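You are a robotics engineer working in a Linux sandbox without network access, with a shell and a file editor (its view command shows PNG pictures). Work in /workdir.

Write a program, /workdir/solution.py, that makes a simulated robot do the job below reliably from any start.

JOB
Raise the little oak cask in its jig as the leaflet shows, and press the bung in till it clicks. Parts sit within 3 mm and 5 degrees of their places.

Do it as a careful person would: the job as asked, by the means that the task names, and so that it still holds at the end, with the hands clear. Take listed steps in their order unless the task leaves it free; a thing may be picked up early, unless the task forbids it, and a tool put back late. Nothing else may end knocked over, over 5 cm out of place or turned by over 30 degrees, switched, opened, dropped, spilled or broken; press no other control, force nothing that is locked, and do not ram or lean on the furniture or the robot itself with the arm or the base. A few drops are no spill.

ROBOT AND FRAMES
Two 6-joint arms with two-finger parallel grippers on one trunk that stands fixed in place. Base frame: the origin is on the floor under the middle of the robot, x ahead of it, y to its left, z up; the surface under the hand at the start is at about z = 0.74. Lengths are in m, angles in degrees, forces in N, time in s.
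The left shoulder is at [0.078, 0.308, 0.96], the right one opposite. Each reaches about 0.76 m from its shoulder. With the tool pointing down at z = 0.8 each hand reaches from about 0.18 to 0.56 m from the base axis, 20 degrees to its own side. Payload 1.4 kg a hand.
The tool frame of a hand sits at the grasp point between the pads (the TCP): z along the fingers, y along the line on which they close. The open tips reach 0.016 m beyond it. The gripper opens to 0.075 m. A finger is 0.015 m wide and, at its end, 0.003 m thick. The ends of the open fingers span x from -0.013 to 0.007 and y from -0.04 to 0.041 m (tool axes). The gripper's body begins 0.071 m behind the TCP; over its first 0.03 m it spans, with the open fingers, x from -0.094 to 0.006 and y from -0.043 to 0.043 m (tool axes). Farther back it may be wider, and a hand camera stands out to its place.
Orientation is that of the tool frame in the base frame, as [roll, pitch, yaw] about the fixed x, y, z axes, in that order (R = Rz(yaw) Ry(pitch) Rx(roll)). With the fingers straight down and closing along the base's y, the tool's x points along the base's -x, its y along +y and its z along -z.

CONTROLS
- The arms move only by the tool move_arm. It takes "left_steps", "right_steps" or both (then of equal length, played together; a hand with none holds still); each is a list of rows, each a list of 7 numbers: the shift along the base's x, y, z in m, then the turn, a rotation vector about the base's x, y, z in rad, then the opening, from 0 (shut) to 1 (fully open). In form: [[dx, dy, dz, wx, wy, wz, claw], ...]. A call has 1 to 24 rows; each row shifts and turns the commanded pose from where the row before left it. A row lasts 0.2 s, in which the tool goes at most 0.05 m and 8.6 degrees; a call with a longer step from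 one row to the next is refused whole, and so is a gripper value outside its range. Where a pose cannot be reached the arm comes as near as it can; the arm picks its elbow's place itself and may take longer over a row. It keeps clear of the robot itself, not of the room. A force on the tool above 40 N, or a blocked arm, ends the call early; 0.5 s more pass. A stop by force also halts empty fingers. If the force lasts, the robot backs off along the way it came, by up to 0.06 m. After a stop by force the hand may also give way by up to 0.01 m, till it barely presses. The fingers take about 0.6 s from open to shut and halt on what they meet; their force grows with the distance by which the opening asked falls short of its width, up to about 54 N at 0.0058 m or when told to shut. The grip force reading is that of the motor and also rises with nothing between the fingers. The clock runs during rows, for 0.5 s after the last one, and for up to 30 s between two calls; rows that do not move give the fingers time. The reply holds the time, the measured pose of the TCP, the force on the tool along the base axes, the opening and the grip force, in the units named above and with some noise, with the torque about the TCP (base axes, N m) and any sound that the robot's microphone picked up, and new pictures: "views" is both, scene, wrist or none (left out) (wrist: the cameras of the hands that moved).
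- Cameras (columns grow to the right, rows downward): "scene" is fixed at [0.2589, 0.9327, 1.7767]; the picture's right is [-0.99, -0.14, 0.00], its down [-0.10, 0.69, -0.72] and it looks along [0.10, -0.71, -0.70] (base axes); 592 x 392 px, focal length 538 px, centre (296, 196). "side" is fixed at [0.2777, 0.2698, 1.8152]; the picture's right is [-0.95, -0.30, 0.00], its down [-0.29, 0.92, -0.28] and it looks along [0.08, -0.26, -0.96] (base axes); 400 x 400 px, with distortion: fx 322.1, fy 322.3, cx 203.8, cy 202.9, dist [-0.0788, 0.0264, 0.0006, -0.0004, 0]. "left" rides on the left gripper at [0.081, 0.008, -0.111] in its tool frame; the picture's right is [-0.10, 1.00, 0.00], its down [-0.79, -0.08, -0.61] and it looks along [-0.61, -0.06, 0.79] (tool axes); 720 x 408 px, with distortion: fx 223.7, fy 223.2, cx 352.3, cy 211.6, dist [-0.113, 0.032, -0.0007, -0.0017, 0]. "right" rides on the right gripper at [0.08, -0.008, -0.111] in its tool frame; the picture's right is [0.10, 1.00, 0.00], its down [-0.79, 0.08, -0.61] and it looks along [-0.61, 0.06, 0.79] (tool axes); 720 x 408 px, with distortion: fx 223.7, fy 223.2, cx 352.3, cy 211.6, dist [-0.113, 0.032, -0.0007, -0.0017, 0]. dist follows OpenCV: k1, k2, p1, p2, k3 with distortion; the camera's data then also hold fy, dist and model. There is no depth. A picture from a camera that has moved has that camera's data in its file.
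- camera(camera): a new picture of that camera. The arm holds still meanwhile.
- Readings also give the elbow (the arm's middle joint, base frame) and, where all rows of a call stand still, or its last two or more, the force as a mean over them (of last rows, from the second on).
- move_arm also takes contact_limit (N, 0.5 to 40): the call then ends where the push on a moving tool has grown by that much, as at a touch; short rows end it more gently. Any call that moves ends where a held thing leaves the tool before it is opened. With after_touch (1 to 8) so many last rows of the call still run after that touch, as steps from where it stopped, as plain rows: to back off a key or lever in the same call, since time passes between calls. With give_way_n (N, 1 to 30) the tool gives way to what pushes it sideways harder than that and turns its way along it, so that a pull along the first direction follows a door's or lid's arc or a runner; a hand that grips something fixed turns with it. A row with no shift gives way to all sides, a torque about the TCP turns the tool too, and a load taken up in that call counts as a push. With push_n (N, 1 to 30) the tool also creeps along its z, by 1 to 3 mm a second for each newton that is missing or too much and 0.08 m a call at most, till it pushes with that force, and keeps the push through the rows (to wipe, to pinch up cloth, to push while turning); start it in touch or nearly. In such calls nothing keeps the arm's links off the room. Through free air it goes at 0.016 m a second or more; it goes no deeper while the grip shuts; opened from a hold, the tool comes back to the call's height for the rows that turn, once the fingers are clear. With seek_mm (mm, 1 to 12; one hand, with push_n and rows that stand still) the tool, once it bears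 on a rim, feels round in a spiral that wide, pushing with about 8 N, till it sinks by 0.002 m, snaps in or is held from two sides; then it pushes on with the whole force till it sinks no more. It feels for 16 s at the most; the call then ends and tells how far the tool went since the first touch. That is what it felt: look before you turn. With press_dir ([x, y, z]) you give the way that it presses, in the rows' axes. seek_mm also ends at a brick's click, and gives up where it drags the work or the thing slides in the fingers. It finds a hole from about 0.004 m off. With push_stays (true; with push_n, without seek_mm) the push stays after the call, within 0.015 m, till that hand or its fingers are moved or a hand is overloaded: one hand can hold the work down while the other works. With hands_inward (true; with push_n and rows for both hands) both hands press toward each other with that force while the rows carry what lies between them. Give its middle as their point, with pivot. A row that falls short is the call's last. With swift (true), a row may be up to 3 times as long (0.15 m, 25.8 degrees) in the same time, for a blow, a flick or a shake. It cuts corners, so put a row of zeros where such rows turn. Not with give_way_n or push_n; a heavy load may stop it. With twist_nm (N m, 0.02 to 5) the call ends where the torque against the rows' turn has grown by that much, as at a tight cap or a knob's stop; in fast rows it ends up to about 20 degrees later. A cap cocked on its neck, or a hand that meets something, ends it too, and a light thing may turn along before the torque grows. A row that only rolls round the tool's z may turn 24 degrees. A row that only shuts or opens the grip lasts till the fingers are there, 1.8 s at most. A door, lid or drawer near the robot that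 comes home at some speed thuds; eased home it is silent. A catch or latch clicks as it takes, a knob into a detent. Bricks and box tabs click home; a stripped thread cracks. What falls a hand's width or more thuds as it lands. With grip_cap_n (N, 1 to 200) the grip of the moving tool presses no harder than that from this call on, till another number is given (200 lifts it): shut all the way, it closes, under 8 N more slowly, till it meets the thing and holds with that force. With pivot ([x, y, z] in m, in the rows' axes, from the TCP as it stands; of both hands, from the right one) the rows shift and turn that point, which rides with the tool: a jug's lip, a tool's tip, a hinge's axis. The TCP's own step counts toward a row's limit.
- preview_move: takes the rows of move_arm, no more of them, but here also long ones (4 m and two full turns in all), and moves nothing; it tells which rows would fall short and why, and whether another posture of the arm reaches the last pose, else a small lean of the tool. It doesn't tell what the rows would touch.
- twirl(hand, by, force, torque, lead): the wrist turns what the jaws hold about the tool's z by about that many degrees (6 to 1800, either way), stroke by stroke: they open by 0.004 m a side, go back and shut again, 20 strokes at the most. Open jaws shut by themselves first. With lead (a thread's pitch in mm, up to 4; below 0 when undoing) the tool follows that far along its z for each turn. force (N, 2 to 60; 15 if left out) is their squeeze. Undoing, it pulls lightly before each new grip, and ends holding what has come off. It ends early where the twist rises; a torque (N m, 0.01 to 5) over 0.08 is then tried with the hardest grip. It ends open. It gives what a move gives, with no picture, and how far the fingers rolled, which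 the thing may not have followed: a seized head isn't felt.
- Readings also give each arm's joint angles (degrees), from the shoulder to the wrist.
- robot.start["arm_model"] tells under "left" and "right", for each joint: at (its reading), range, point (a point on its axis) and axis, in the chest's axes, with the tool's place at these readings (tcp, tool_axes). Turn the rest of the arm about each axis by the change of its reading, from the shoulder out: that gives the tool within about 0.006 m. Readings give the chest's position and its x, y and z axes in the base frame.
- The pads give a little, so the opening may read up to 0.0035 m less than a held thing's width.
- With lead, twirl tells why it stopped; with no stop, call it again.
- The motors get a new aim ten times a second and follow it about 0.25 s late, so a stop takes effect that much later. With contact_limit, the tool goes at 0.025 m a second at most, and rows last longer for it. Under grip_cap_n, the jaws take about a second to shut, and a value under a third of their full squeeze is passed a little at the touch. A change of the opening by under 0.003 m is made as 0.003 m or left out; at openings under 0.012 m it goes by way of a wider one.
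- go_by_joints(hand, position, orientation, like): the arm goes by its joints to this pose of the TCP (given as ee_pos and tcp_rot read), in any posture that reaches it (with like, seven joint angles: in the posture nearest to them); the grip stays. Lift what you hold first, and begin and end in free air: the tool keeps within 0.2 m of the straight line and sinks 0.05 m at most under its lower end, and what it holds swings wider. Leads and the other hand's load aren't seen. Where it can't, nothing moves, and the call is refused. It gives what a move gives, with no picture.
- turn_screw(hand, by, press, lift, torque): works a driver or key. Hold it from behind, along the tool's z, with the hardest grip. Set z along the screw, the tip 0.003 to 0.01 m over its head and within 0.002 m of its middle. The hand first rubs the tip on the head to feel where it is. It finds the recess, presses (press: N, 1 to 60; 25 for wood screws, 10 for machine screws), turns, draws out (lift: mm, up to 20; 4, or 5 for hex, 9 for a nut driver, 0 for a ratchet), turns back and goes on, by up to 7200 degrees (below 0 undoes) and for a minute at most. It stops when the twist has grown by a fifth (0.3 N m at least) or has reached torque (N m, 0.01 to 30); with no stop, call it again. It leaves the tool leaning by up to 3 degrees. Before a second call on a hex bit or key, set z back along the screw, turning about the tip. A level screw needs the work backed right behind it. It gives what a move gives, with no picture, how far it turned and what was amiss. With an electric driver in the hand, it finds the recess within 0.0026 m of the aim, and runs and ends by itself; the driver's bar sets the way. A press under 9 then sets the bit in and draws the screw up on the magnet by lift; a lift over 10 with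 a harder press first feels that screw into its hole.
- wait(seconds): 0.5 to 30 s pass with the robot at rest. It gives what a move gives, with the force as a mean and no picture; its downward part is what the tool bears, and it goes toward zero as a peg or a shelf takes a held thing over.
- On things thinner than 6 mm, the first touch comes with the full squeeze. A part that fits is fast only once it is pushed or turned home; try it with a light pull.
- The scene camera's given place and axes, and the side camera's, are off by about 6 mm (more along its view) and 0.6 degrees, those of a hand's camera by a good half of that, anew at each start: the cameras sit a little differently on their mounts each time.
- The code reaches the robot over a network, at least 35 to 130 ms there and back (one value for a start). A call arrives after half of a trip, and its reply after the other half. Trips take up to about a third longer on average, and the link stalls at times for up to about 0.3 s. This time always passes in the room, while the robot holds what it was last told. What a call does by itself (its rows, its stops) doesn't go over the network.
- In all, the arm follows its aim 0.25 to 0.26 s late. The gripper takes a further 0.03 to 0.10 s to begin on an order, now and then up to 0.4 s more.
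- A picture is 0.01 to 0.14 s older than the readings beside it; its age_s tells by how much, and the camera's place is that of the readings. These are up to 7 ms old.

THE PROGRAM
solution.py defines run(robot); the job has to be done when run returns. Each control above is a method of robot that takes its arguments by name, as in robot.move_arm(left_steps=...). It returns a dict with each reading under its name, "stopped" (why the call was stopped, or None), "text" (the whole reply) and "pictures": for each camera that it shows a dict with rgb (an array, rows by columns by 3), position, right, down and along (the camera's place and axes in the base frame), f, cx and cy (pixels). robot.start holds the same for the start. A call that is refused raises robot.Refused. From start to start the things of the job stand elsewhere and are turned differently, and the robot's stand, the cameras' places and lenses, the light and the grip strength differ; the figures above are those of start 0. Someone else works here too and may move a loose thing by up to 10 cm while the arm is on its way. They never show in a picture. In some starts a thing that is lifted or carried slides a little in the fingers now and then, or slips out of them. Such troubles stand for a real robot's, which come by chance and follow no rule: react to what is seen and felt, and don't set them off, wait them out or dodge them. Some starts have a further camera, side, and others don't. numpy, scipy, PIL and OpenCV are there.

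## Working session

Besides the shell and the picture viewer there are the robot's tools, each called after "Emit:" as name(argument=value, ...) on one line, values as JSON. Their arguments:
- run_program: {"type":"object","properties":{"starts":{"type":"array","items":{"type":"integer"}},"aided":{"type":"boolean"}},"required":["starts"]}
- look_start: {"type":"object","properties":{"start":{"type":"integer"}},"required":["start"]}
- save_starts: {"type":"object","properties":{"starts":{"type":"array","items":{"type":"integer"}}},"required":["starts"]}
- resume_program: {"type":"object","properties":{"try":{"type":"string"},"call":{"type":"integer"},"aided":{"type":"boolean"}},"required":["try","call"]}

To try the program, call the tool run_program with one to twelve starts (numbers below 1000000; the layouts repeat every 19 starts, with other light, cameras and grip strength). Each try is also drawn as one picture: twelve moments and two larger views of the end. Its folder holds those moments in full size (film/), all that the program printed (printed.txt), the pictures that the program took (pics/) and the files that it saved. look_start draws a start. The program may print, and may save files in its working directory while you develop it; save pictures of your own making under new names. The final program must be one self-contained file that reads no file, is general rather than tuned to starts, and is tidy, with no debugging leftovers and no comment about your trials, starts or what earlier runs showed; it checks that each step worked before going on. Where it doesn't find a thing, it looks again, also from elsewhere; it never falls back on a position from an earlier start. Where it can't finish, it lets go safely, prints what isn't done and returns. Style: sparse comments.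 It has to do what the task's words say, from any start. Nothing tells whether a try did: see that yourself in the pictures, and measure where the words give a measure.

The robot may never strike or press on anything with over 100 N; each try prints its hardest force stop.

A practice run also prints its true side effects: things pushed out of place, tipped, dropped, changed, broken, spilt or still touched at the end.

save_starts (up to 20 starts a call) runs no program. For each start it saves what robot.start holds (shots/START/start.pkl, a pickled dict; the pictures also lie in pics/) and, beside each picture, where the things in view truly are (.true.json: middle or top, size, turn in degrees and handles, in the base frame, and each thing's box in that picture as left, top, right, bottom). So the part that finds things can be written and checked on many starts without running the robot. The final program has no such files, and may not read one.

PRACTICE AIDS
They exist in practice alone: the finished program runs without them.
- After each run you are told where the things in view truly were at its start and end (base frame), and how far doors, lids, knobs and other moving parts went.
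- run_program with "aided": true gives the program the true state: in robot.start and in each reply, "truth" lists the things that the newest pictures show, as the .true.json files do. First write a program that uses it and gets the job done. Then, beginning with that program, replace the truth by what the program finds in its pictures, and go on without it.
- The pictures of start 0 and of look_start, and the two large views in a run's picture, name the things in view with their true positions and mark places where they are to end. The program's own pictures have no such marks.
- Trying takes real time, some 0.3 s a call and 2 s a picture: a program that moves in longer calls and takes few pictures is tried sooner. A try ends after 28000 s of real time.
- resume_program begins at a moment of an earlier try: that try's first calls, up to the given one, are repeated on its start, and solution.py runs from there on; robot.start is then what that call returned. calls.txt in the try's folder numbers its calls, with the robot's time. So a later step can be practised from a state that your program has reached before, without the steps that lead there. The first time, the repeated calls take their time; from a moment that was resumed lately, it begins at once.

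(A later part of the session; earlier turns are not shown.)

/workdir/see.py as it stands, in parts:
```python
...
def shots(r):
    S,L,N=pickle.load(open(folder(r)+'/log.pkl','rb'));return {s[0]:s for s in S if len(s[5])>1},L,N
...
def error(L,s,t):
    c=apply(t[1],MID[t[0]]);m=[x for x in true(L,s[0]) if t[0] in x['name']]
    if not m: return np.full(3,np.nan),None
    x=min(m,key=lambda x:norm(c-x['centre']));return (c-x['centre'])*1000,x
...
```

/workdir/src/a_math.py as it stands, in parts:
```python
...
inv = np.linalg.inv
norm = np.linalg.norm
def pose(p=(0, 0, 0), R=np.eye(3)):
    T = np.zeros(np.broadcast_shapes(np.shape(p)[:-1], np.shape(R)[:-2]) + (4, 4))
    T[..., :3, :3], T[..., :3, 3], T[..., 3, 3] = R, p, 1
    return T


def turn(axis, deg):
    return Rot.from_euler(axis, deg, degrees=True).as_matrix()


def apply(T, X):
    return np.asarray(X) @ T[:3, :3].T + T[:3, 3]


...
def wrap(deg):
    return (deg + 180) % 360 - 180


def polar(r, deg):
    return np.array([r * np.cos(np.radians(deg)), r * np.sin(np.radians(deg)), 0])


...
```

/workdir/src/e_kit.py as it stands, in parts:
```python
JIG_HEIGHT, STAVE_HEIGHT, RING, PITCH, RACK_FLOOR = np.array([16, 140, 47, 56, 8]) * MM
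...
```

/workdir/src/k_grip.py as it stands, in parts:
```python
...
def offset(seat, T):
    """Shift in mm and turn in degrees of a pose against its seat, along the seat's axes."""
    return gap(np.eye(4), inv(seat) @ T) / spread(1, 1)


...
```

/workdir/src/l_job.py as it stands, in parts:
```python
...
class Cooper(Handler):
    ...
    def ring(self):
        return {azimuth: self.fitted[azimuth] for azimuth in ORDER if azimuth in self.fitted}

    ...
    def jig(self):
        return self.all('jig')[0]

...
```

```bash
cd /workdir; cat see.py tr.py t26.py; ls runs | tail -40
```

```text
# see.py run calls [focus kind[:dz] | -] [f] [cols] [nodraw]
from zv import *
class Un(pickle.Unpickler):
    robot=None
    def find_class(s,m,n): return globals()[n] if n in globals() and m.split('.')[0] not in('numpy','builtins','scipy') else super().find_class(m,n)
    def persistent_load(s,k): return None if k in('robot','reply') else MESH[k]
def folder(r): return glob.glob(f'runs/{r}*')[0]
def state(r,k): return Un(open(f'{folder(r)}/state{k}.pkl','rb')).load()[1]
def shots(r):
    S,L,N=pickle.load(open(folder(r)+'/log.pkl','rb'));return {s[0]:s for s in S if len(s[5])>1},L,N
def picture(r,n,h,S=None):
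    fs=sorted(glob.glob(f'{folder(r)}/pics/*_{h}.png'),key=lambda f:int(os.path.basename(f).split('_')[0]))[1:];ns=[k for k in S if S[k][1]==h];return pic(fs[len(fs)-len(ns)+ns.index(n)])
def true(L,n,base=0):
    t=L[n-1-base][1].get('truth') or [];return t['things'] if isinstance(t,dict) else t
MID={'stave':(.004,0,.07),'bung':(0,0,.014),'head':(0,0,.0145),'bottom':(0,0,.017),'small hoop':(0,0,.008),'large hoop':(0,0,.007)}
def error(L,s,t):
    c=apply(t[1],MID[t[0]]);m=[x for x in true(L,s[0]) if t[0] in x['name']]
    if not m: return np.full(3,np.nan),None
    x=min(m,key=lambda x:norm(c-x['centre']));return (c-x['centre'])*1000,x
def bodies(s):
    th=[]
    for k,T,*_ in s[5]: th.append(Still(MESH[k],T));th[-1].kind=k
    f=Still(hand_mesh(s[4]),s[3]);f.kind='fingers';return th+[f]
def rounded(v):
    v=np.array(v,float)[...,:6];return np.concatenate([v[...,:3].round(4),np.radians(np.degrees(v[...,3:]).round(2))],-1)
if __name__=='__main__':
    a=sys.argv+[None]*5;r=a[1];S,L,N=shots(r);ims=[];cols=int(a[5] or 3)
    for n in eval('['+a[2]+']'):
        n=max(k for k in S if k<=n);s=S[n];p=picture(r,n,s[1],S);th=bodies(s)
        if a[3] in(None,'-'):
            sc=Scene(Lens(p),s[2],[(t.mesh,t.T) for t in th])
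            for i,t in enumerate(th): t.points=sc.outline(i)
            im=overlay(p,th[:-1],1.0)
        else:
            k,_,d=a[3].partition(':');T=s[3] if k=='tool' else next(t[1] for t in s[5] if t[4]) if k=='held' else min((t[1] for t in s[5] if t[0].startswith(k)),key=lambda T:norm((T-s[3])[:3,3]))
            d=eval(d or '0');im=zoomed(p,s[2],th,apply(T,np.array(d if np.ndim(d) else (0,0,d))*MM),float(a[4] or 700),draw=not a[6])
        cv2.putText(im,str(n),(4,16),0,.6,(0,255,0),2);ims.append(im)
    grid(ims,cols)
# tr.py run from to kind : true places and estimates, call by call
from see import *
r=sys.argv[1];a,b=int(sys.argv[2]),int(sys.argv[3]);kind=sys.argv[4]
S,L,N=shots(r)
np.set_printoptions(precision=1,suppress=True,linewidth=220)
for n in range(a,b+1):
    k,rep=L[n-1];h='left' if 'left_steps' in k else 'right'
    line=f"{n} {h[0]} {len(k[h+'_steps']):2d} "+str(np.array(rep[h+'_ee_pos'])*1000)+' w%.1f '%(rep[h+'_width']*1000)+str(np.array(rep[h+'_ft_force']))+' '+str(np.array(rep[h+'_joint angles'])[[0,1,3,4,5,6]])+' '+str(rep['stopped'] or '')[:40]+str(rep.get('heard') or '')
    if n in S:
        s=S[n];ts=[t for t in s[5] if t[0]==kind];t=next((t for t in ts if t[4]),None) or min(ts,key=lambda t:norm((t[1]-s[3])[:3,3]))
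        e,x=error(L,s,t);line+='\n      tool '+str(s[3][:3,3]*1000)+' est '+str(apply(t[1],MID[kind])*1000)+' ax '+str(np.degrees(t[1][:2,2]))+' err '+str(e)+' seen %.2f %d'%(t[2],t[3])+(' '+str({k:v for k,v in x.items() if k not in('name','centre','box','size','handles')})[:100] if x else '')
    print(line)
    for x in N:
        if x[0]==n: print('   *',*x[1:])
from see import *
import warnings;warnings.simplefilter('ignore')
np.set_printoptions(precision=2,suppress=True,linewidth=220)
r=sys.argv[1];a,b=int(sys.argv[2]),int(sys.argv[3]);h=sys.argv[4]
S,L,N=shots(r);job=state(r,0);hand=getattr(job,h);aim=hand.aim;ch=hand.chain;mprev=hand.motor
for i,(k,rep) in enumerate(L):
    if h+'_steps' in k:
        As=[]
        for v in rounded(k[h+'_steps']): aim=nudge(aim,v);As.append(aim)
        qs=ch.ik(np.array(As));m=hand.angles(rep);dr=hand.lead(m)
        if a<=i+1<=b: print(i+1,len(qs),'%.1f'%rep['time_s'],'q',m[1:4],'first',(qs[0]-mprev-dr)[1:4],'last',(qs[-1]-mprev-dr)[1:4],'moved',(m-mprev)[1:4],'left',(qs[-1]-m-dr)[1:4],'F',np.array(rep[h+'_ft_force']),'T',np.array(rep[h+'_wrist_torque']))
        mprev=m
    if rep['stopped']: aim=hand.reading(rep)
022_start0
022_start1
022_start10
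022_start2
022_start4
022_start6
022_start8
022_start9
023_start0
023_start1
023_start4
023_start6
023_start8
023_start9
024_start0
024_start10
024_start11
024_start13
024_start15
024_start4
024_start6
024_start8
025_start8
026_start8
027_start0
027_start11
027_start15
027_start4
027_start6
027_start8
028_start10
028_start11
028_start12
028_start13
028_start14
028_start17
028_start18
028_start3
028_start7
028_start8
```

View /workdir/start0/pics/000_scene.png

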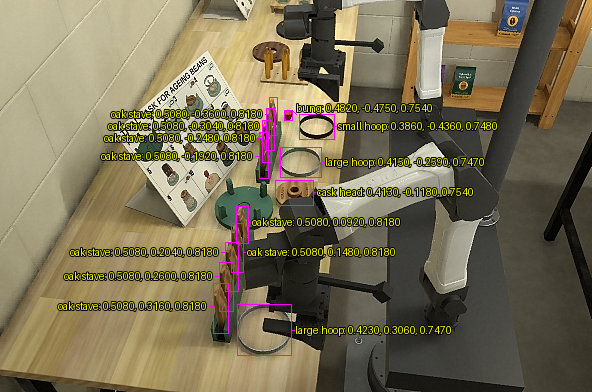

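```bash
cd /workdir; export OMP_NUM_THREADS=1; awk '$1>=395 && $1<=575' runs/028_start7/notes.txt | cut -c1-200
```

```text
395 held stave 0.8977 90 0.0087 [ -0.9   2.6 143.6 108.8 105.3 -34. ]
396 way [0.] [-0.4  0.   0. ] [-0.3 -0.   3.7] [ 0.  0. 11.] [64.7 63.5 57.9]
399 held stave 0.9243 99 0.0087 [ -0.8   2.6 143.3 109.6 105.4 -33.3]
419 stair 21 [-0.8 -0.2 -1.3 -0.2 -0.4  0.3] 0.9663
423 regained bottom 0.5085 0.9725 [ 0.6 -2.   0.4 -6.  -1.1  1.6]
423 stair 13 [ 1.4 -0.8  0.2  0.2 -0.4  0.1] 0.9549
432 stair 6 [ 0.9  0.9  0.6  0.6 -0.4 -0.9] 0.8941
432 floor [-0.8 -0.5] [0.4 0.4 0. ] [ 0.3 -2.4 -3.6]
436 let go stave 0.9457 100 [ 0.3  0.1 -0.  -0.2  0.1  1. ]
436 STEP 13 (220,) 123
436 plan 0.9606 left stave [512.7 257.2] lean 35 [ 0.  -1.2  0. ]
446 grip stave [ 0.2 -0.   0.2  0.  -0.2 -0. ] 0.0084
448 held stave 0.939 120 0.0084 [  -0.8   -3.   144.6 -106.8  107.4   32.4]
449 way [0.1] [0.4 0.  0. ] [ 1.4 -0.  -3.7] [  7.   -0.7 -11. ] [45.3 45.4 57.7]
452 held stave 0.9459 149 0.0084 [  -1.    -3.1  145.2 -107.7  106.5   32.3]
462 regained bottom 0.5718 0.9019 [ 0.4  1.4 -0.9  3.3  0.4  1. ]
470 stair 21 [-0.3 -0.6 -0.1  0.6  0.6 -0.7] 0.9286
474 stair 13 [ 0.1  0.3  1.9  0.5  0.4 -0.3] 0.9499
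478 stair 6 [-0.   0.7  0.2  0.4  0.1 -0.3] 0.9386
478 floor [-0.2  0.7] [ 0.  -0.1 -0. ] [ 0.9  0.1 -4.6]
482 let go stave 0.9692 103 [-0.2 -0.8 -0.   1.3 -0.  -0.8]
482 STEP 14 (140,) 135
482 plan 0.421 right stave [ 510.9 -250.9] lean 29 [0.  1.5 0. ]
492 grip stave [ 0.9 -0.   0.4 -0.  -0.   0. ] 0.0084
494 held stave 0.916 129 0.0084 [ -0.6   2.6 145.6 113.  109.6 -28.9]
495 way [0.] [-0.4  0.   0. ] [-0.3 -0.   3.7] [ 0.  0. 11.] [67.5 63.6 51.9]
497 held stave 0.899 124 0.0084 [ -0.4   2.2 145.9 114.1 108.4 -26.6]
499 regained small hoop 0.5775 0.7904 [-0.3 -1.3 -0.6  0.1  2.  -0. ]
507 stair 21 [-0.3  0.  -0.8  0.7 -0.7  0.7] 0.9293
516 stair 13 [-0.6 -1.   4.1  0.8 -0.3  0.6] 0.9088
517 regained bottom 0.6435 0.9055 [-0.7 -0.3 -0.4 -0.6 -1.7 -0.2]
520 stair 6 [ 0.5  0.4 -0.3  1.8 -0.8  1.3] 0.9359
520 floor [-0.1 -0.7] [-0.7 -0.7 -0.4] [-0.1 -1.1 -4.8]
524 let go stave 0.9787 92 [-0.1 -0.1  0.   0.1  1.1  0.1]
524 STEP 15 (180,) 143
524 plan 0.2657 left stave [512.5 145.1] lean 44 [ 0.  -1.5  0. ]
535 grip stave [ 0.5 -0.  -0.8 -0.   0.3 -0. ] 0.0087
537 held stave 0.9508 107 0.0087 [  -0.8   -3.   142.9 -102.9  100.    41.2]
538 way [0.1] [0.  0.3 0. ] [0.  1.3 0. ] [0. 3. 0.] [53.2 52.8 49.9]
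540 held stave 0.8799 91 0.0087 [  -0.8   -3.   142.9 -102.8  100.6   40.4]
543 regained stave 0.2054 0.8597 [ 0.6  0.4 -0.4 -4.1  7.  -2.4]
543 regained stave 0.4718 0.6694 [-0.2 -0.4 -0.2 -0.   0.5  0.4]
545 regained stave 0.2526 0.8977 [  9.8  -9.9 -10.5   2.5   5.3  -3.4]
547 regained stave 0.05645 0.9774 [-0.1  0.1  0.1 -1.3  1.6 -0.3]
549 stair 21 [ 7.2  9.4 28.2  2.1 -0.9 -0.4] 0.8388
551 regained stave 0.2729 0.8322 [  8.9 -12.3 -13.6   3.    6.4  -4.3]
551 regained stave 0.1483 0.9675 [-0.3 -0.3  0.2 -1.1  1.  -0.3]
551 regained stave 0.3985 0.8133 [ 0.1  0.2  0.4 -0.2 -0.1 -0. ]
553 regained stave 0.08631 1 [ 1.4  0.9  0.  -4.8  4.8 -0. ]
553 stair 13 [ 7.5  8.2 20.5  1.1  0.  -0.9] 0.8266
555 regained stave 0.3911 0.8707 [  5.3  -5.  -13.1   1.6   4.9  -1.8]
555 regained stave 0.04984 0.9062 [ 0.1  0.5  0.5 -1.5  1.3 -0.2]
555 regained stave 0.6186 0.8758 [-0.1 -0.2  0.2 -0.4  0.2 -0.5]
557 regained stave 0.3573 0.8566 [  3.7 -10.  -12.9   4.8   3.2  -2.3]
557 stair 6 [ 5.5 13.  27.8  1.5 -3.  -5.2] 0.8566
557 floor [0.3 0.9] [-0.3 -0.3 -0.2] [ 0.1 -0.7 -4.3]
557 setback the stave does not go into the groove
558 way [0.1] [0.  0.3 0. ] [0.  1.3 0. ] [0. 3. 0.] [97.7 97.9 97.1]
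560 regained stave 0.1758 0.8637 [ 6.  20.4 -1.2 -5.6  3.7  7. ]
560 held stave 0.8637 133 0.0092 [  0.2  -0.1 143.3 -86.6  87.9  67.3]
```

```bash
cd /workdir; export OMP_NUM_THREADS=1; python3 tr.py 028_start7 410 432 stave | cut -c1-220
```

```text
410 r  3 [528.8  -2.1 929.7] w8.7 [3.1 2.4 0.4] [ 34.6  42.8  61.7  41.  104.   26.8] 
411 r  3 [529.4  -2.9 929.2] w8.7 [ 0.8  1.2 -0.8] [ 34.5  42.9  61.8  40.9 104.   26.9] 
412 r  3 [529.5  -3.4 925.9] w8.7 [ 1.3  1.8 -0.1] [ 34.5  43.2  61.8  40.9 104.   26.9] 
413 r  3 [528.7  -2.1 925.8] w8.7 [2.7 2.7 0.3] [ 34.5  43.2  61.8  40.9 103.7  26.9] 
414 r  3 [529.2  -3.  925.8] w8.7 [1.8 0.7 0. ] [ 34.5  43.2  61.8  40.9 104.1  26.9] 
415 r  1 [529.2  -3.  925.8] w8.7 [ 1.5  0.7 -0.3] [ 34.5  43.2  61.8  40.9 104.1  26.9] 
      tool [529.6  -9.7 919.2] est [531.9  -3.9 845.8] ax [-0.3 -0.5] err [ 0.9 -1.9 -0.2] seen 0.95 119 {'yaw': -170.0, 'tilt': 0, 'foot_top_z': [0.776, 0.916]}
416 r  3 [527.9  -3.6 929.9] w8.7 [3.2 1.7 1. ] [ 34.5  42.5  62.3  40.9 104.1  27.2] 
417 r  3 [529.3  -2.4 927.7] w8.7 [2.1 1.5 0.3] [ 34.6  42.7  62.3  40.4 104.1  27.2] 
418 r  3 [528.9  -2.3 925.7] w8.7 [-0.6  0.2 -0.4] [ 34.6  43.   62.3  40.4 104.1  26.9] 
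419 r  1 [528.9  -2.3 925.8] w8.7 [ 0.2 -0.4 -0.8] [ 34.6  43.   62.3  40.4 104.1  26.9] 
      tool [529.8  -9.5 919.2] est [532.3  -3.6 845.7] ax [-0.5 -0.5] err [ 0.3 -1.6 -0.3] seen 0.97 152 {'yaw': -170.0, 'tilt': 1, 'foot_top_z': [0.776, 0.916]}
   * stair 21 [-0.8 -0.2 -1.3 -0.2 -0.4  0.3] 0.9663029190225289
420 r  1 [529.   -2.3 925.9] w8.7 [-0.6  0.3 -0.8] [ 34.6  43.   62.3  40.4 104.1  26.9] 
      tool [529.8  -9.5 919.2] est [532.3  -3.6 845.8] ax [-0.4 -0.5] err [ 0.3 -1.6 -0.2] seen 0.97 151 {'yaw': -170.0, 'tilt': 1, 'foot_top_z': [0.776, 0.916]}
421 r  3 [528.8  -1.7 916.4] w8.7 [-3.6 -2.8 -3.1] [ 34.6  44.1  62.2  40.3 104.1  27.7] 
422 r  3 [529.8  -0.6 919.8] w8.7 [-0.7 -1.2 -0.2] [ 34.7  44.   61.9  40.3 104.1  27.2] 
423 r  1 [529.9  -0.7 919.8] w8.7 [-1.   0.1 -1.4] [ 34.7  44.   61.9  40.3 104.1  27.2] 
      tool [530.9  -8.2 912.7] est [533.1  -2.4 839.3] ax [-0.1 -0.4] err [ 0.1 -1.4 -0.7] seen 0.95 146 {'yaw': -170.0, 'tilt': 0, 'foot_top_z': [0.769, 0.91]}
   * regained bottom 0.508470975589622 0.9725330620549338 [ 0.6 -2.   0.4 -6.  -1.1  1.6]
   * stair 13 [ 1.4 -0.8  0.2  0.2 -0.4  0.1] 0.9549393126741029
424 r  1 [529.9  -0.6 919.9] w8.7 [ 0.   0.4 -1.3] [ 34.7  44.   61.9  40.3 104.1  27.2] 
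      tool [531.   -8.1 912.9] est [533.2  -2.3 839.4] ax [-0.1 -0.4] err [ 0.2 -1.3 -0.6] seen 0.95 108 {'yaw': -170.0, 'tilt': 0, 'foot_top_z': [0.77, 0.91]}
425 r  3 [529.8  -0.3 913.5] w8.7 [ 2.1  0.9 -0.1] [ 34.8  44.6  61.9  40.3 104.7  28.7] 
426 r  3 [529.6  -0.1 913.5] w8.7 [ 0.3  0.2 -0.5] [ 34.8  44.6  61.9  40.3 104.8  28.7] 
427 r  3 [529.6  -0.1 913.6] w8.7 [2.9 2.5 0.5] [ 34.8  44.6  61.9  40.3 104.8  28.7] 
428 r  3 [529.8  -0.8 912.6] w8.7 [ 0.3  0.5 -0.4] [ 34.8  44.8  61.9  40.3 105.   29.2] 
429 r  3 [529.7  -0.6 912.7] w8.7 [ 1.6  0.3 -1.2] [ 34.8  44.7  61.9  40.3 105.   29.2] 
430 r  3 [530.3  -1.5 912.8] w8.7 [ 0.8  0.5 -0.9] [ 34.7  44.7  61.9  40.3 105.   29.2] 
431 r  3 [530.   -0.7 912.7] w8.7 [ 0.2 -0.5 -0.5] [ 34.8  44.7  61.9  40.3 105.   29.2] 
432 r  1 [530.   -0.6 912.7] w8.7 [ 0.4 -0.2 -1.3] [ 34.8  44.7  61.9  40.3 105.   29.2] 
      tool [531.   -8.7 906.1] est [532.9  -3.  832.6] ax [ 0.3 -0.4] err [-0.1 -1.  -0.4] seen 0.89 110 {'yaw': -172.0, 'tilt': 0, 'foot_top_z': [0.762, 0.903]}
   * stair 6 [ 0.9  0.9  0.6  0.6 -0.4 -0.9] 0.8940841676123716
   * floor [-0.8 -0.5] [0.4 0.4 0. ] [ 0.3 -2.4 -3.6]
```

```bash
cd /workdir; export OMP_NUM_THREADS=1; python3 tr.py 028_start7 536 549 stave | cut -c1-220; python3 see.py 028_start7 524,540,543,545,547,549 jig:90 520 3
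```

```text
536 l  8 [514.3 153.4 914.9] w8.7 [ 0.1 -0.3 -2.7] [  7.7  45.   60.7  69.1  46.2 -77.9] 
537 l  1 [514.1 153.2 915. ] w8.7 [-0.1  0.7 -2.6] [  7.8  44.9  60.7  69.2  46.2 -77.9] 
      tool [514.9 148.7 912.6] est [509.6 146.2 839.7] ax [ 0.4 -0.3] err [ 0.6 -3.8 -0.3] seen 0.95 107 {'yaw': -91.0, 'tilt': 1, 'foot_top_z': [0.77, 0.91]}
   * held stave 0.9507608832459726 107 0.0087 [  -0.8   -3.   142.9 -102.9  100.    41.2]
538 l 10 [512.8 151.1 947.6] w8.7 [ 1.   0.3 -2. ] [  8.   43.3  56.2  73.7  46.1 -76.5] 
   * way [0.1] [0.  0.3 0. ] [0.  1.3 0. ] [0. 3. 0.] [53.2 52.8 49.9]
539 l 18 [482.5 -41.  959.8] w8.7 [-6.8  2.4 -2.2] [ 31.5  46.   50.3  56.4  54.6 -47.3] 
540 l  1 [482.5 -41.  959.8] w8.7 [-6.4  3.2 -2.6] [ 31.5  46.   50.3  56.4  54.6 -47.3] 
      tool [479.8 -49.3 958.9] est [477.9 -52.6 885.9] ax [-2.3  0.2] err [-1.1 -4.6 -0.1] seen 0.88 91 {'yaw': -90.0, 'tilt': 2, 'foot_top_z': [0.815, 0.957]}
   * held stave 0.8798695952478608 91 0.0087 [  -0.8   -3.   142.9 -102.8  100.6   40.4]
541 l 10 [487.7 -44.5 948. ] w8.7 [-2.3  2.5  7.2] [ 30.8  47.   52.2  52.6  52.3 -45.4] 
542 l  9 [491.6 -45.2 948. ] w8.7 [-7.8  3.4  5. ] [ 30.7  49.5  47.4  55.7  52.3 -45.5] 
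543 l  1 [491.7 -45.3 948. ] w8.7 [-8.1  3.3  3.9] [ 30.7  49.5  47.3  55.7  52.3 -45.5] 
      tool [488.5 -54.6 948.5] est [482.4 -60.1 875.8] ax [1.1 2.1] err [-0.6 -8.1 -0.2] seen 0.82 89 {'yaw': -89.0, 'tilt': 2, 'foot_top_z': [0.805, 0.947]}
   * regained stave 0.20536009054721288 0.8596779112709338 [ 0.6  0.4 -0.4 -4.1  7.  -2.4]
   * regained stave 0.4717627483020352 0.6694046250054445 [-0.2 -0.4 -0.2 -0.   0.5  0.4]
544 l  9 [496.9 -51.5 947.4] w9.2 [ 1.6  0.3 11.7] [ 30.7  48.6  50.2  51.   51.5 -45.6] 
545 l  1 [497.1 -51.7 947.4] w9.2 [ 1.2 -0.2 10.9] [ 30.7  48.6  50.3  50.9  51.4 -45.6] 
      tool [494.  -60.9 948.1] est [485.4 -61.3 875.5] ax [ 3.3 -1. ] err [-1.6 -5.3 -0.5] seen 0.90 105 {'yaw': -89.0, 'tilt': 5, 'foot_top_z': [0.805, 0.948]}
   * regained stave 0.2525967231189168 0.8976772498333507 [  9.8  -9.9 -10.5   2.5   5.3  -3.4]
546 l 10 [490.3 -46.4 947.7] w9.2 [ 2.3 -1.   7. ] [ 30.4  41.1  65.1  39.2  50.5 -45.5] 
547 l  1 [490.4 -46.5 947.6] w9.2 [ 2.1 -1.   7.7] [ 30.3  41.1  65.2  39.1  50.5 -45.5] 
      tool [486.7 -55.3 948. ] est [482.5 -59.1 875. ] ax [-0.1  1.9] err [-1.5 -5.1 -1. ] seen 0.87 114 {'yaw': -89.0, 'tilt': 1, 'foot_top_z': [0.806, 0.946]}
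   * regained stave 0.056451612903225805 0.9774130080332373 [-0.1  0.1  0.1 -1.3  1.6 -0.3]
548 l  9 [492.  -47.3 946.4] w9.2 [-2.1  1.7  8.7] [ 30.2  41.4  65.2  38.4  50.1 -45.4] 
549 l  1 [492.5 -47.7 946.2] w9.2 [-2.8  2.5  8.4] [ 30.2  41.4  65.3  38.2  50.  -45.4] 
      tool [489.  -56.5 948.1] est [483.8 -60.7 875.2] ax [0.6 2.1] err [-1.2 -4.7 -0.8] seen 0.84 104 {'yaw': -89.0, 'tilt': 1, 'foot_top_z': [0.805, 0.946]}
   * stair 21 [ 7.2  9.4 28.2  2.1 -0.9 -0.4] 0.838846966967307
```

View /workdir/v/a.png

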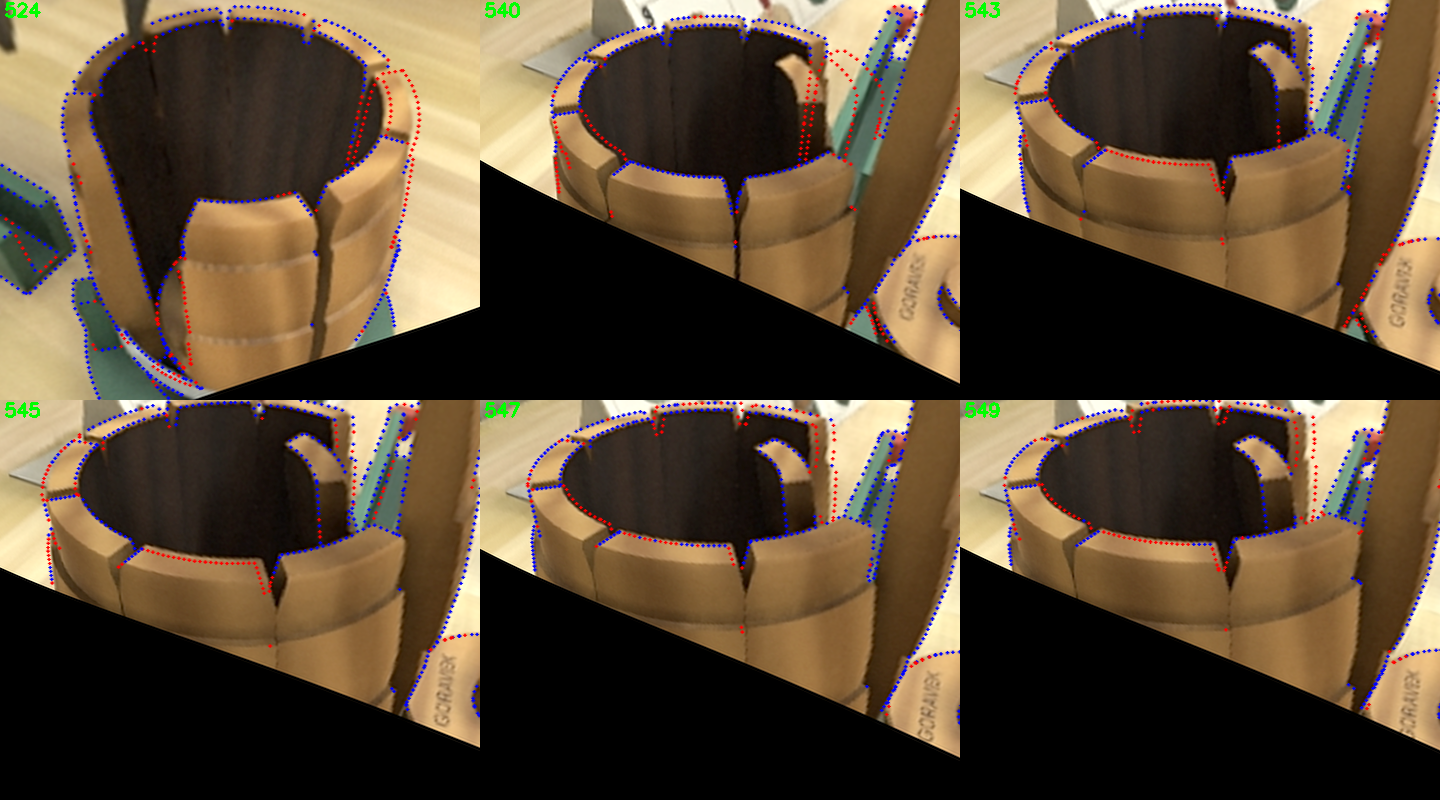

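```bash
cd /workdir; export OMP_NUM_THREADS=1; cat > ring.py <<'E'
# ring.py run calls: true and estimated staves in the ring (azimuth: out, along at the middle)
from see import *
np.set_printoptions(precision=1,suppress=True,linewidth=220)
r=sys.argv[1];S,L,N=shots(r)
for n in eval('['+sys.argv[2]+']'):
    n=max(k for k in S if k<=n);s=S[n];jig=next(t[1] for t in s[5] if t[0]=='jig');print(n,s[1],'jig',jig[:3,3]*1000)
    out=[]
    for t in s[5]:
        if t[0]=='stave' and norm((t[1]-jig)[:2,3])<0.08:
            p=apply(inv(jig),t[1][:3,3]);az=round((np.degrees(np.arctan2(p[1],p[0]))-20)/40)*40+20
            seat=jig@pose(polar(RING,az),turn('z',az));e,x=error(L,s,t)
            c=np.array(x['centre'])-(.5415,-.05,0) if x else np.zeros(3)
            out.append((az%360,'%4d est %s seen %.2f %3d held %d | true r %.1f along %.1f z %.0f tilt %s yaw %s'%(az%360,offset(seat,t[1]),t[2],t[3],t[4],norm(c[:2])*1000,np.radians(wrap(np.degrees(np.arctan2(c[1],c[0]))-az))*51,c[2]*1000,x and x['tilt'],x and wrap(x['yaw']-az-90))))
    for o in sorted(out): print('  ',o[1])
E
python3 ring.py 028_start7 482,507,524,537,540
```

```text
482 left jig [541.6 -53.  756. ]
     20 est [ 0.8 -0.7 -0.2 -0.5  0.3 -0.4] seen 0.83  27 held 0 | true r 50.8 along 0.7 z 826 tilt 0 yaw 1.0
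     60 est [ 0.5 -0.  -0.   0.1  0.1 -0.4] seen 0.94  59 held 0 | true r 50.4 along 0.8 z 826 tilt 0 yaw 0.0
    100 est [-0.3 -0.5  0.1 -0.3  0.2  1.3] seen 0.99  67 held 0 | true r 49.9 along 0.9 z 826 tilt 0 yaw 1.0
    220 est [-0.3 -0.1 -0.   1.3 -0.   0. ] seen 0.97 103 held 0 | true r 50.4 along -3.1 z 826 tilt 0 yaw -1.0
    260 est [ 0.3  0.4  0.  -0.1  0.1  0.8] seen 1.00  18 held 0 | true r 51.5 along 1.5 z 826 tilt 0 yaw 0.0
    300 est [ 0.3  0.4 -0.1 -0.3  1.2 -0.3] seen 0.55  40 held 0 | true r 50.9 along 0.1 z 826 tilt 0 yaw 0.0
    340 est [ 0.9  0.7 -0.2 -0.3  0.4  0.3] seen 0.77  35 held 0 | true r 51.1 along 1.6 z 826 tilt 0 yaw 1.0
507 right jig [541.6 -52.9 756. ]
     20 est [ 0.8 -0.7 -0.2 -0.5  0.4 -0.4] seen 0.90  30 held 0 | true r 50.8 along 0.7 z 826 tilt 0 yaw 0.0
     60 est [ 0.4 -0.  -0.   0.1  0.1 -0.5] seen 0.87  30 held 0 | true r 50.9 along -0.1 z 826 tilt 0 yaw 0.0
    100 est [-0.3 -0.5  0.  -0.1  0.4  0.7] seen 0.87  16 held 0 | true r 50.7 along -0.3 z 826 tilt 0 yaw 0.0
    140 est [-0.6  0.1 20.2  0.3 -0.7  0.8] seen 0.93 138 held 1 | true r 49.3 along -0.4 z 846 tilt 1 yaw 0.0
    220 est [-0.2 -0.9  0.   1.  -0.1 -0.6] seen 0.88  79 held 0 | true r 50.4 along -3.1 z 826 tilt 0 yaw -1.0
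    260 est [ 0.9  1.1  0.  -0.2 -0.  -0.1] seen 0.89  53 held 0 | true r 50.6 along 1.3 z 826 tilt 0 yaw 0.0
    300 est [ 0.2  0.4 -0.1 -0.3  1.2 -0.3] seen 0.22  67 held 0 | true r 50.9 along 0.1 z 826 tilt 0 yaw 0.0
    340 est [ 0.8  0.7 -0.2 -0.3  0.4  0.2] seen 0.74  44 held 0 | true r 51.1 along 1.6 z 826 tilt 0 yaw 0.0
524 right jig [541.6 -52.9 756. ]
     20 est [ 0.7 -0.6 -0.2 -0.4  0.4 -0.4] seen 0.93  30 held 0 | true r 50.8 along 0.7 z 826 tilt 0 yaw 0.0
     60 est [ 0.5 -0.   0.   0.1  0.1 -0.4] seen 0.88  24 held 0 | true r 51.7 along 0.4 z 826 tilt 1 yaw -1.0
    100 est [-0.4 -0.6  0.   0.1  1.1 -1.1] seen 0.88  25 held 0 | true r 51.7 along -0.5 z 826 tilt 1 yaw -1.0
    140 est [-0.2 -0.8  0.   0.1  1.1 -0.8] seen 0.98  92 held 0 | true r 52.1 along -0.6 z 826 tilt 1 yaw 0.0
    220 est [-0.  -1.5  0.   0.7 -0.1 -0.9] seen 0.85  52 held 0 | true r 51.2 along -3.7 z 826 tilt 0 yaw -3.0
    260 est [ 0.8  1.3  0.1 -0.2 -0.  -0. ] seen 0.92  45 held 0 | true r 50.6 along 1.3 z 826 tilt 0 yaw 0.0
    300 est [ 0.2  0.4 -0.1 -0.3  1.2 -0.4] seen 0.15  73 held 0 | true r 50.9 along 0.1 z 826 tilt 0 yaw 1.0
    340 est [ 0.8  0.7 -0.2 -0.2  0.4  0.1] seen 0.79  46 held 0 | true r 50.1 along 1.2 z 826 tilt 0 yaw 0.0
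537 left jig [541.6 -52.9 756. ]
     20 est [ 0.9 -0.6 -0.2 -0.4  0.3 -0.4] seen 0.95  23 held 0 | true r 50.8 along 0.7 z 826 tilt 0 yaw 0.0
     60 est [ 0.7 -0.4 -0.  -0.   0.1 -0.4] seen 0.95  21 held 0 | true r 51.7 along 0.4 z 826 tilt 1 yaw -1.0
    100 est [ 0.4 -1.1 -0.   0.1  0.9 -1.3] seen 1.00  17 held 0 | true r 51.7 along -0.5 z 826 tilt 1 yaw -1.0
    140 est [-0.3 -0.9  0.  -0.   1.1 -0.9] seen 1.00  12 held 0 | true r 52.1 along -0.6 z 826 tilt 1 yaw 0.0
    220 est [-0.  -1.5  0.   0.7 -0.1 -0.9] seen 0.00   5 held 0 | true r 51.2 along -3.7 z 826 tilt 0 yaw -3.0
    260 est [ 0.8  1.3  0.  -0.2 -0.  -0. ] seen 0.00   2 held 0 | true r 50.6 along 1.3 z 826 tilt 0 yaw 0.0
    300 est [ 0.2  0.4 -0.1 -0.3  1.2 -0.4] seen 0.93  14 held 0 | true r 50.9 along 0.1 z 826 tilt 0 yaw 1.0
    340 est [ 0.8  0.7 -0.2 -0.3  0.4  0.1] seen 1.00   6 held 0 | true r 50.1 along 1.2 z 826 tilt 0 yaw 0.0
540 left jig [541.6 -53.  756. ]
     20 est [ 0.9 -0.6 -0.2 -0.4  0.3 -0.4] seen 0.68  48 held 0 | true r 50.8 along 0.7 z 826 tilt 0 yaw 0.0
     60 est [ 0.7 -0.4 -0.  -0.1  0.1 -0.4] seen 0.03  23 held 0 | true r 51.7 along 0.4 z 826 tilt 1 yaw -1.0
    100 est [ 0.4 -1.1 -0.   0.1  0.8 -1.2] seen 0.99  33 held 0 | true r 51.7 along -0.5 z 826 tilt 1 yaw -1.0
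    140 est [-0.2 -0.9  0.   0.1  1.2 -0.8] seen 0.90  31 held 0 | true r 52.1 along -0.6 z 826 tilt 1 yaw 0.0
    180 est [ 9.8  0.1 60.1  0.2  2.3  0.3] seen 0.88  91 held 1 | true r 62.5 along -1.6 z 886 tilt 2 yaw 0.0
    220 est [-0.  -1.5  0.   0.7 -0.1 -0.9] seen 0.06  52 held 0 | true r 41.8 along -2.9 z 827 tilt 8 yaw -5.0
    260 est [ 0.8  1.3  0.  -0.3 -0.  -0.1] seen 0.64  46 held 0 | true r 50.6 along 1.3 z 826 tilt 0 yaw 0.0
    300 est [ 0.2  0.3 -0.1 -0.3  1.2 -0.4] seen 0.94  34 held 0 | true r 51.4 along 0.9 z 826 tilt 1 yaw 1.0
    340 est [ 0.8  0.7 -0.2 -0.2  0.4  0.1] seen 0.96  30 held 0 | true r 50.1 along 1.2 z 826 tilt 0 yaw 0.0
```

```bash
cd /workdir; export OMP_NUM_THREADS=1; cat slips.py; python3 slips.py 014 2>&1 | tail -60 | cut -c1-200
```

```text
from see import *
np.set_printoptions(precision=0,suppress=True,linewidth=200)
for f in sorted(glob.glob('runs/0*/notes.txt')):
    r=f.split('/')[1]
    if r<sys.argv[1]: continue
    try: S,L,N=pickle.load(open(f'runs/{r}/log.pkl','rb'))
    except Exception as e: continue
    base=N[0][0];grips=[n for n in N if n[1]=='grip'];out=[]
    for i,(k,a) in enumerate(L):
        if a['stopped'] and 'left the tool' in a['stopped']:
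            h='left' if 'left_steps' in k else 'right';g=[n for n in grips if n[0]<=base+i]
            if g:
                b=L[g[-1][0]-base-1][1];out.append(f"{g[-1][2]} #{len(g)} after {a['time_s']-b['time_s']:.1f}s {(np.array(a[h+'_ee_pos'])-b[h+'_ee_pos'])*1000}")
            else: out.append('?')
    print(r,len(grips),'grips',out)
014_start3 1 grips []
015_start3 3 grips []
016_start3 6 grips []
017_start3 1 grips ['small hoop #1 after 2.1s [ 1.  1. 41.]']
018_start3 5 grips []
019_start3 1 grips []
020_start1 1 grips []
020_start2 14 grips ['stave #8 after 2.0s [-1. -0. 23.]']
020_start3 12 grips []
020_start5 3 grips []
020_start7 3 grips []
020_start9 3 grips []
021_start1 16 grips []
021_start2 14 grips []
021_start3 5 grips ['stave #4 after 4.3s [-13.  -1.  46.]', 'stave #5 after 23.7s [-68. -24. 111.]']
021_start5 16 grips []
021_start7 6 grips ['large hoop #3 after 2.2s [ 2. -0. 41.]']
021_start9 16 grips []
022_start0 2 grips []
022_start1 2 grips []
022_start10 2 grips []
022_start2 2 grips []
022_start4 2 grips []
022_start6 3 grips ['head #1 after 5.8s [ 3.  0. 47.]']
022_start8 2 grips []
022_start9 2 grips []
023_start0 2 grips []
023_start1 2 grips []
023_start4 2 grips []
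023_start6 2 grips []
023_start8 1 grips ['head #1 after 55.1s [ 171. -390.    6.]']
023_start9 2 grips []
024_start0 14 grips ['small hoop #14 after 58.0s [209. 375. 151.]']
024_start10 11 grips []
024_start11 25 grips ['bottom #2 after 6.0s [ 3. -1. 50.]', 'bottom #3 after 9.4s [ 64. -35.  90.]', 'bottom #4 after 5.8s [ 3. -0. 49.]', 'large hoop #17 after 6.2s [ 6. -4. 47.]']
024_start13 10 grips []
024_start15 16 grips []
024_start4 17 grips []
024_start6 17 grips []
024_start8 10 grips ['stave #5 after 1.9s [ 2.  1. 36.]']
027_start0 2 grips []
027_start11 2 grips ['head #1 after 9.8s [-3. 12. 82.]']
027_start15 2 grips []
027_start4 2 grips []
027_start6 2 grips []
027_start8 2 grips []
028_start10 17 grips ['stave #9 after 2.1s [-4.  0. 25.]']
028_start11 16 grips []
028_start12 17 grips ['stave #8 after 1.9s [ 1.  0. 26.]']
028_start13 17 grips ['stave #10 after 1.7s [ 2. -1. 26.]']
028_start14 16 grips []
028_start17 0 grips []
028_start18 18 grips []
028_start3 17 grips ['stave #4 after 2.3s [-6. -1. 25.]']
028_start7 12 grips []
028_start8 22 grips ['large hoop #13 after 2.4s [ 0.  1. 20.]', 'large hoop #15 after 1.7s [-2.  3. 19.]', 'large hoop #16 after 10.3s [20. 46. 74.]', 'small hoop #19 after 1.7s [-1.  0. 19.]']
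```

```bash
cd /workdir; export OMP_NUM_THREADS=1; cat > t27.py <<'E'
from see import *
np.set_printoptions(precision=1,suppress=True,linewidth=220)
for f in sorted(glob.glob('runs/02[1-9]*')):
    r=f[5:]
    try: S,L,N=shots(r)
    except Exception as e: continue
    st={x[2]:x[0] for x in N if x[1]=='STEP'}
    if 15 not in st or 0 not in st: continue
    out=[]
    n=max(k for k in S if k<=st[15]);s=S[n];jig=next(t[1] for t in s[5] if t[0]=='jig')
    for t in s[5]:
        if t[0]=='stave' and norm((t[1]-jig)[:2,3])<0.08:
            p=apply(inv(jig),t[1][:3,3]);az=round((np.degrees(np.arctan2(p[1],p[0]))-20)/40)*40+20
            seat=jig@pose(polar(RING,az),turn('z',az));e,x=error(L,s,t)
            if not x: continue
            c=np.array(x['centre'])-(.5415,-.05,0);o=offset(seat,t[1]@pose((0,0,.07)))
            out.append((az%360,'%5.1f/%4.1f'%(np.radians(wrap(np.degrees(np.arctan2(c[1],c[0]))-az))*51,o[1])))
    h=[x for x in N if x[1]=='held' and x[0]>st[15]][1];s=S[h[0]];t=next(t for t in s[5] if t[4])
    print(r.ljust(12),*[o[1] for o in sorted(out)],s[1],offset(jig@pose(polar(RING,180),turn('z',180)),t[1])[:5])
E
python3 t27.py
```

```text
021_start1     0.7/ 0.4  -0.1/-0.6  -0.5/-1.0  -1.3/-1.3  -2.0/-1.1   1.2/ 1.2   2.3/ 1.9   1.5/ 1.0   1.6/ 0.3 right [-52.1  -3.4 161.1   0.4   0.6]
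021_start9     0.7/-0.1  -0.1/-0.9  -1.3/-1.1  -1.3/-1.5  -2.0/-1.1   2.0/ 1.7   1.3/ 1.7   1.5/ 0.9   0.3/ 0.2 right [-43.7   1.8 159.7   0.8  -0.6]
024_start0     1.6/ 0.8   1.3/ 0.7   0.7/ 0.1   0.9/ 0.1   0.5/ 0.8   0.3/ 1.2   3.1/ 2.5   2.5/ 1.6 left [ 4.9 -0.4 59.3 -0.   3.3]
024_start11    0.7/-0.0  -0.9/-0.1  -1.3/-0.5  -1.2/-0.6   0.5/ 0.8   0.5/ 1.3   0.6/-0.2   0.6/ 0.8 left [ 3.7 -0.2 59.3  0.   3.1]
024_start15    0.3/-0.2  -0.9/-1.2  -1.3/-0.7  -0.4/-0.6   2.0/ 2.0   2.4/ 2.7   2.3/ 1.3   0.6/ 1.0 left [ 0.9  2.1 61.7  0.2  3.5]
024_start4    -0.6/-0.6  -0.9/-1.5  -0.3/-0.5   1.7/ 1.3  -0.2/-0.0   1.3/ 1.7   0.9/ 1.2   0.6/ 0.7 left [ 2.4 -0.1 62.   0.4  3.5]
024_start6     0.3/-0.9  -0.4/-0.4  -1.3/-0.5   1.7/ 0.5  -1.7/-1.3   2.4/ 3.2   2.3/ 1.4   0.6/ 1.4 left [11.6 -5.2 57.4 -0.5  6. ]
028_start10    1.6/ 0.6   1.3/ 1.0   0.7/ 0.1  -0.5/-0.7   2.0/ 2.0   2.3/ 0.7   2.3/ 1.4   2.5/ 1.6 left [ 6.2  2.3 60.7  0.4  2.7]
028_start11   -0.3/-0.0  -0.1/-0.5  -0.3/-1.3  -0.5/-0.9   0.5/ 0.8   1.3/ 1.9   0.9/ 1.0   0.6/ 0.5 left [ 6.2 -0.7 58.8 -0.1  3. ]
028_start12    1.6/ 1.3   1.3/ 0.1   0.7/ 0.6   0.2/-0.5   0.5/-0.0   3.4/ 2.8   2.9/ 2.6   2.5/ 2.0 left [ 4.9 -0.6 61.3  0.   3. ]
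028_start13    0.3/-0.2  -0.4/-0.6  -0.1/-0.9   0.2/-0.7   0.5/ 0.3   0.5/ 1.0   2.3/ 1.9   1.6/ 1.3 left [ 4.2 -2.7 59.6 -0.2  6.8]
028_start14   -0.3/-0.4  -0.9/-1.4  -1.5/-0.6   0.9/ 0.2   1.2/ 0.9   0.3/ 0.9   0.1/ 0.6   0.3/ 0.2 left [ 4.7 -1.  57.7 -0.1  3. ]
028_start18    0.7/ 0.8  -0.1/-0.0  -0.5/-0.2   1.7/ 0.5   0.5/ 0.6   2.3/ 2.7   1.5/ 1.5   1.2/ 1.7 left [ 6.2  0.7 60.2  0.3  2.8]
028_start3     0.3/-0.2  -1.5/-1.1  -1.3/-0.7   0.1/-0.6  -0.2/-0.3   2.4/ 2.4   2.3/ 1.4   0.9/ 0.7 left [ 9.7 -1.3 60.8  0.1  2.2]
028_start7     0.7/-0.1   0.4/-0.1  -0.5/-0.7  -0.6/-0.9  -3.7/-2.4   1.3/ 1.6   0.1/ 0.7   1.2/ 1.0 left [ 9.8  0.1 60.1  0.2  2.3]
028_start8     0.7/-0.0  -0.1/ 0.1   0.7/ 0.1   1.7/ 0.3   0.5/ 0.4   3.4/ 3.0   2.3/ 1.3   1.6/ 1.1 left [ 6.  -2.2 59.8 -0.1  2.6]
```

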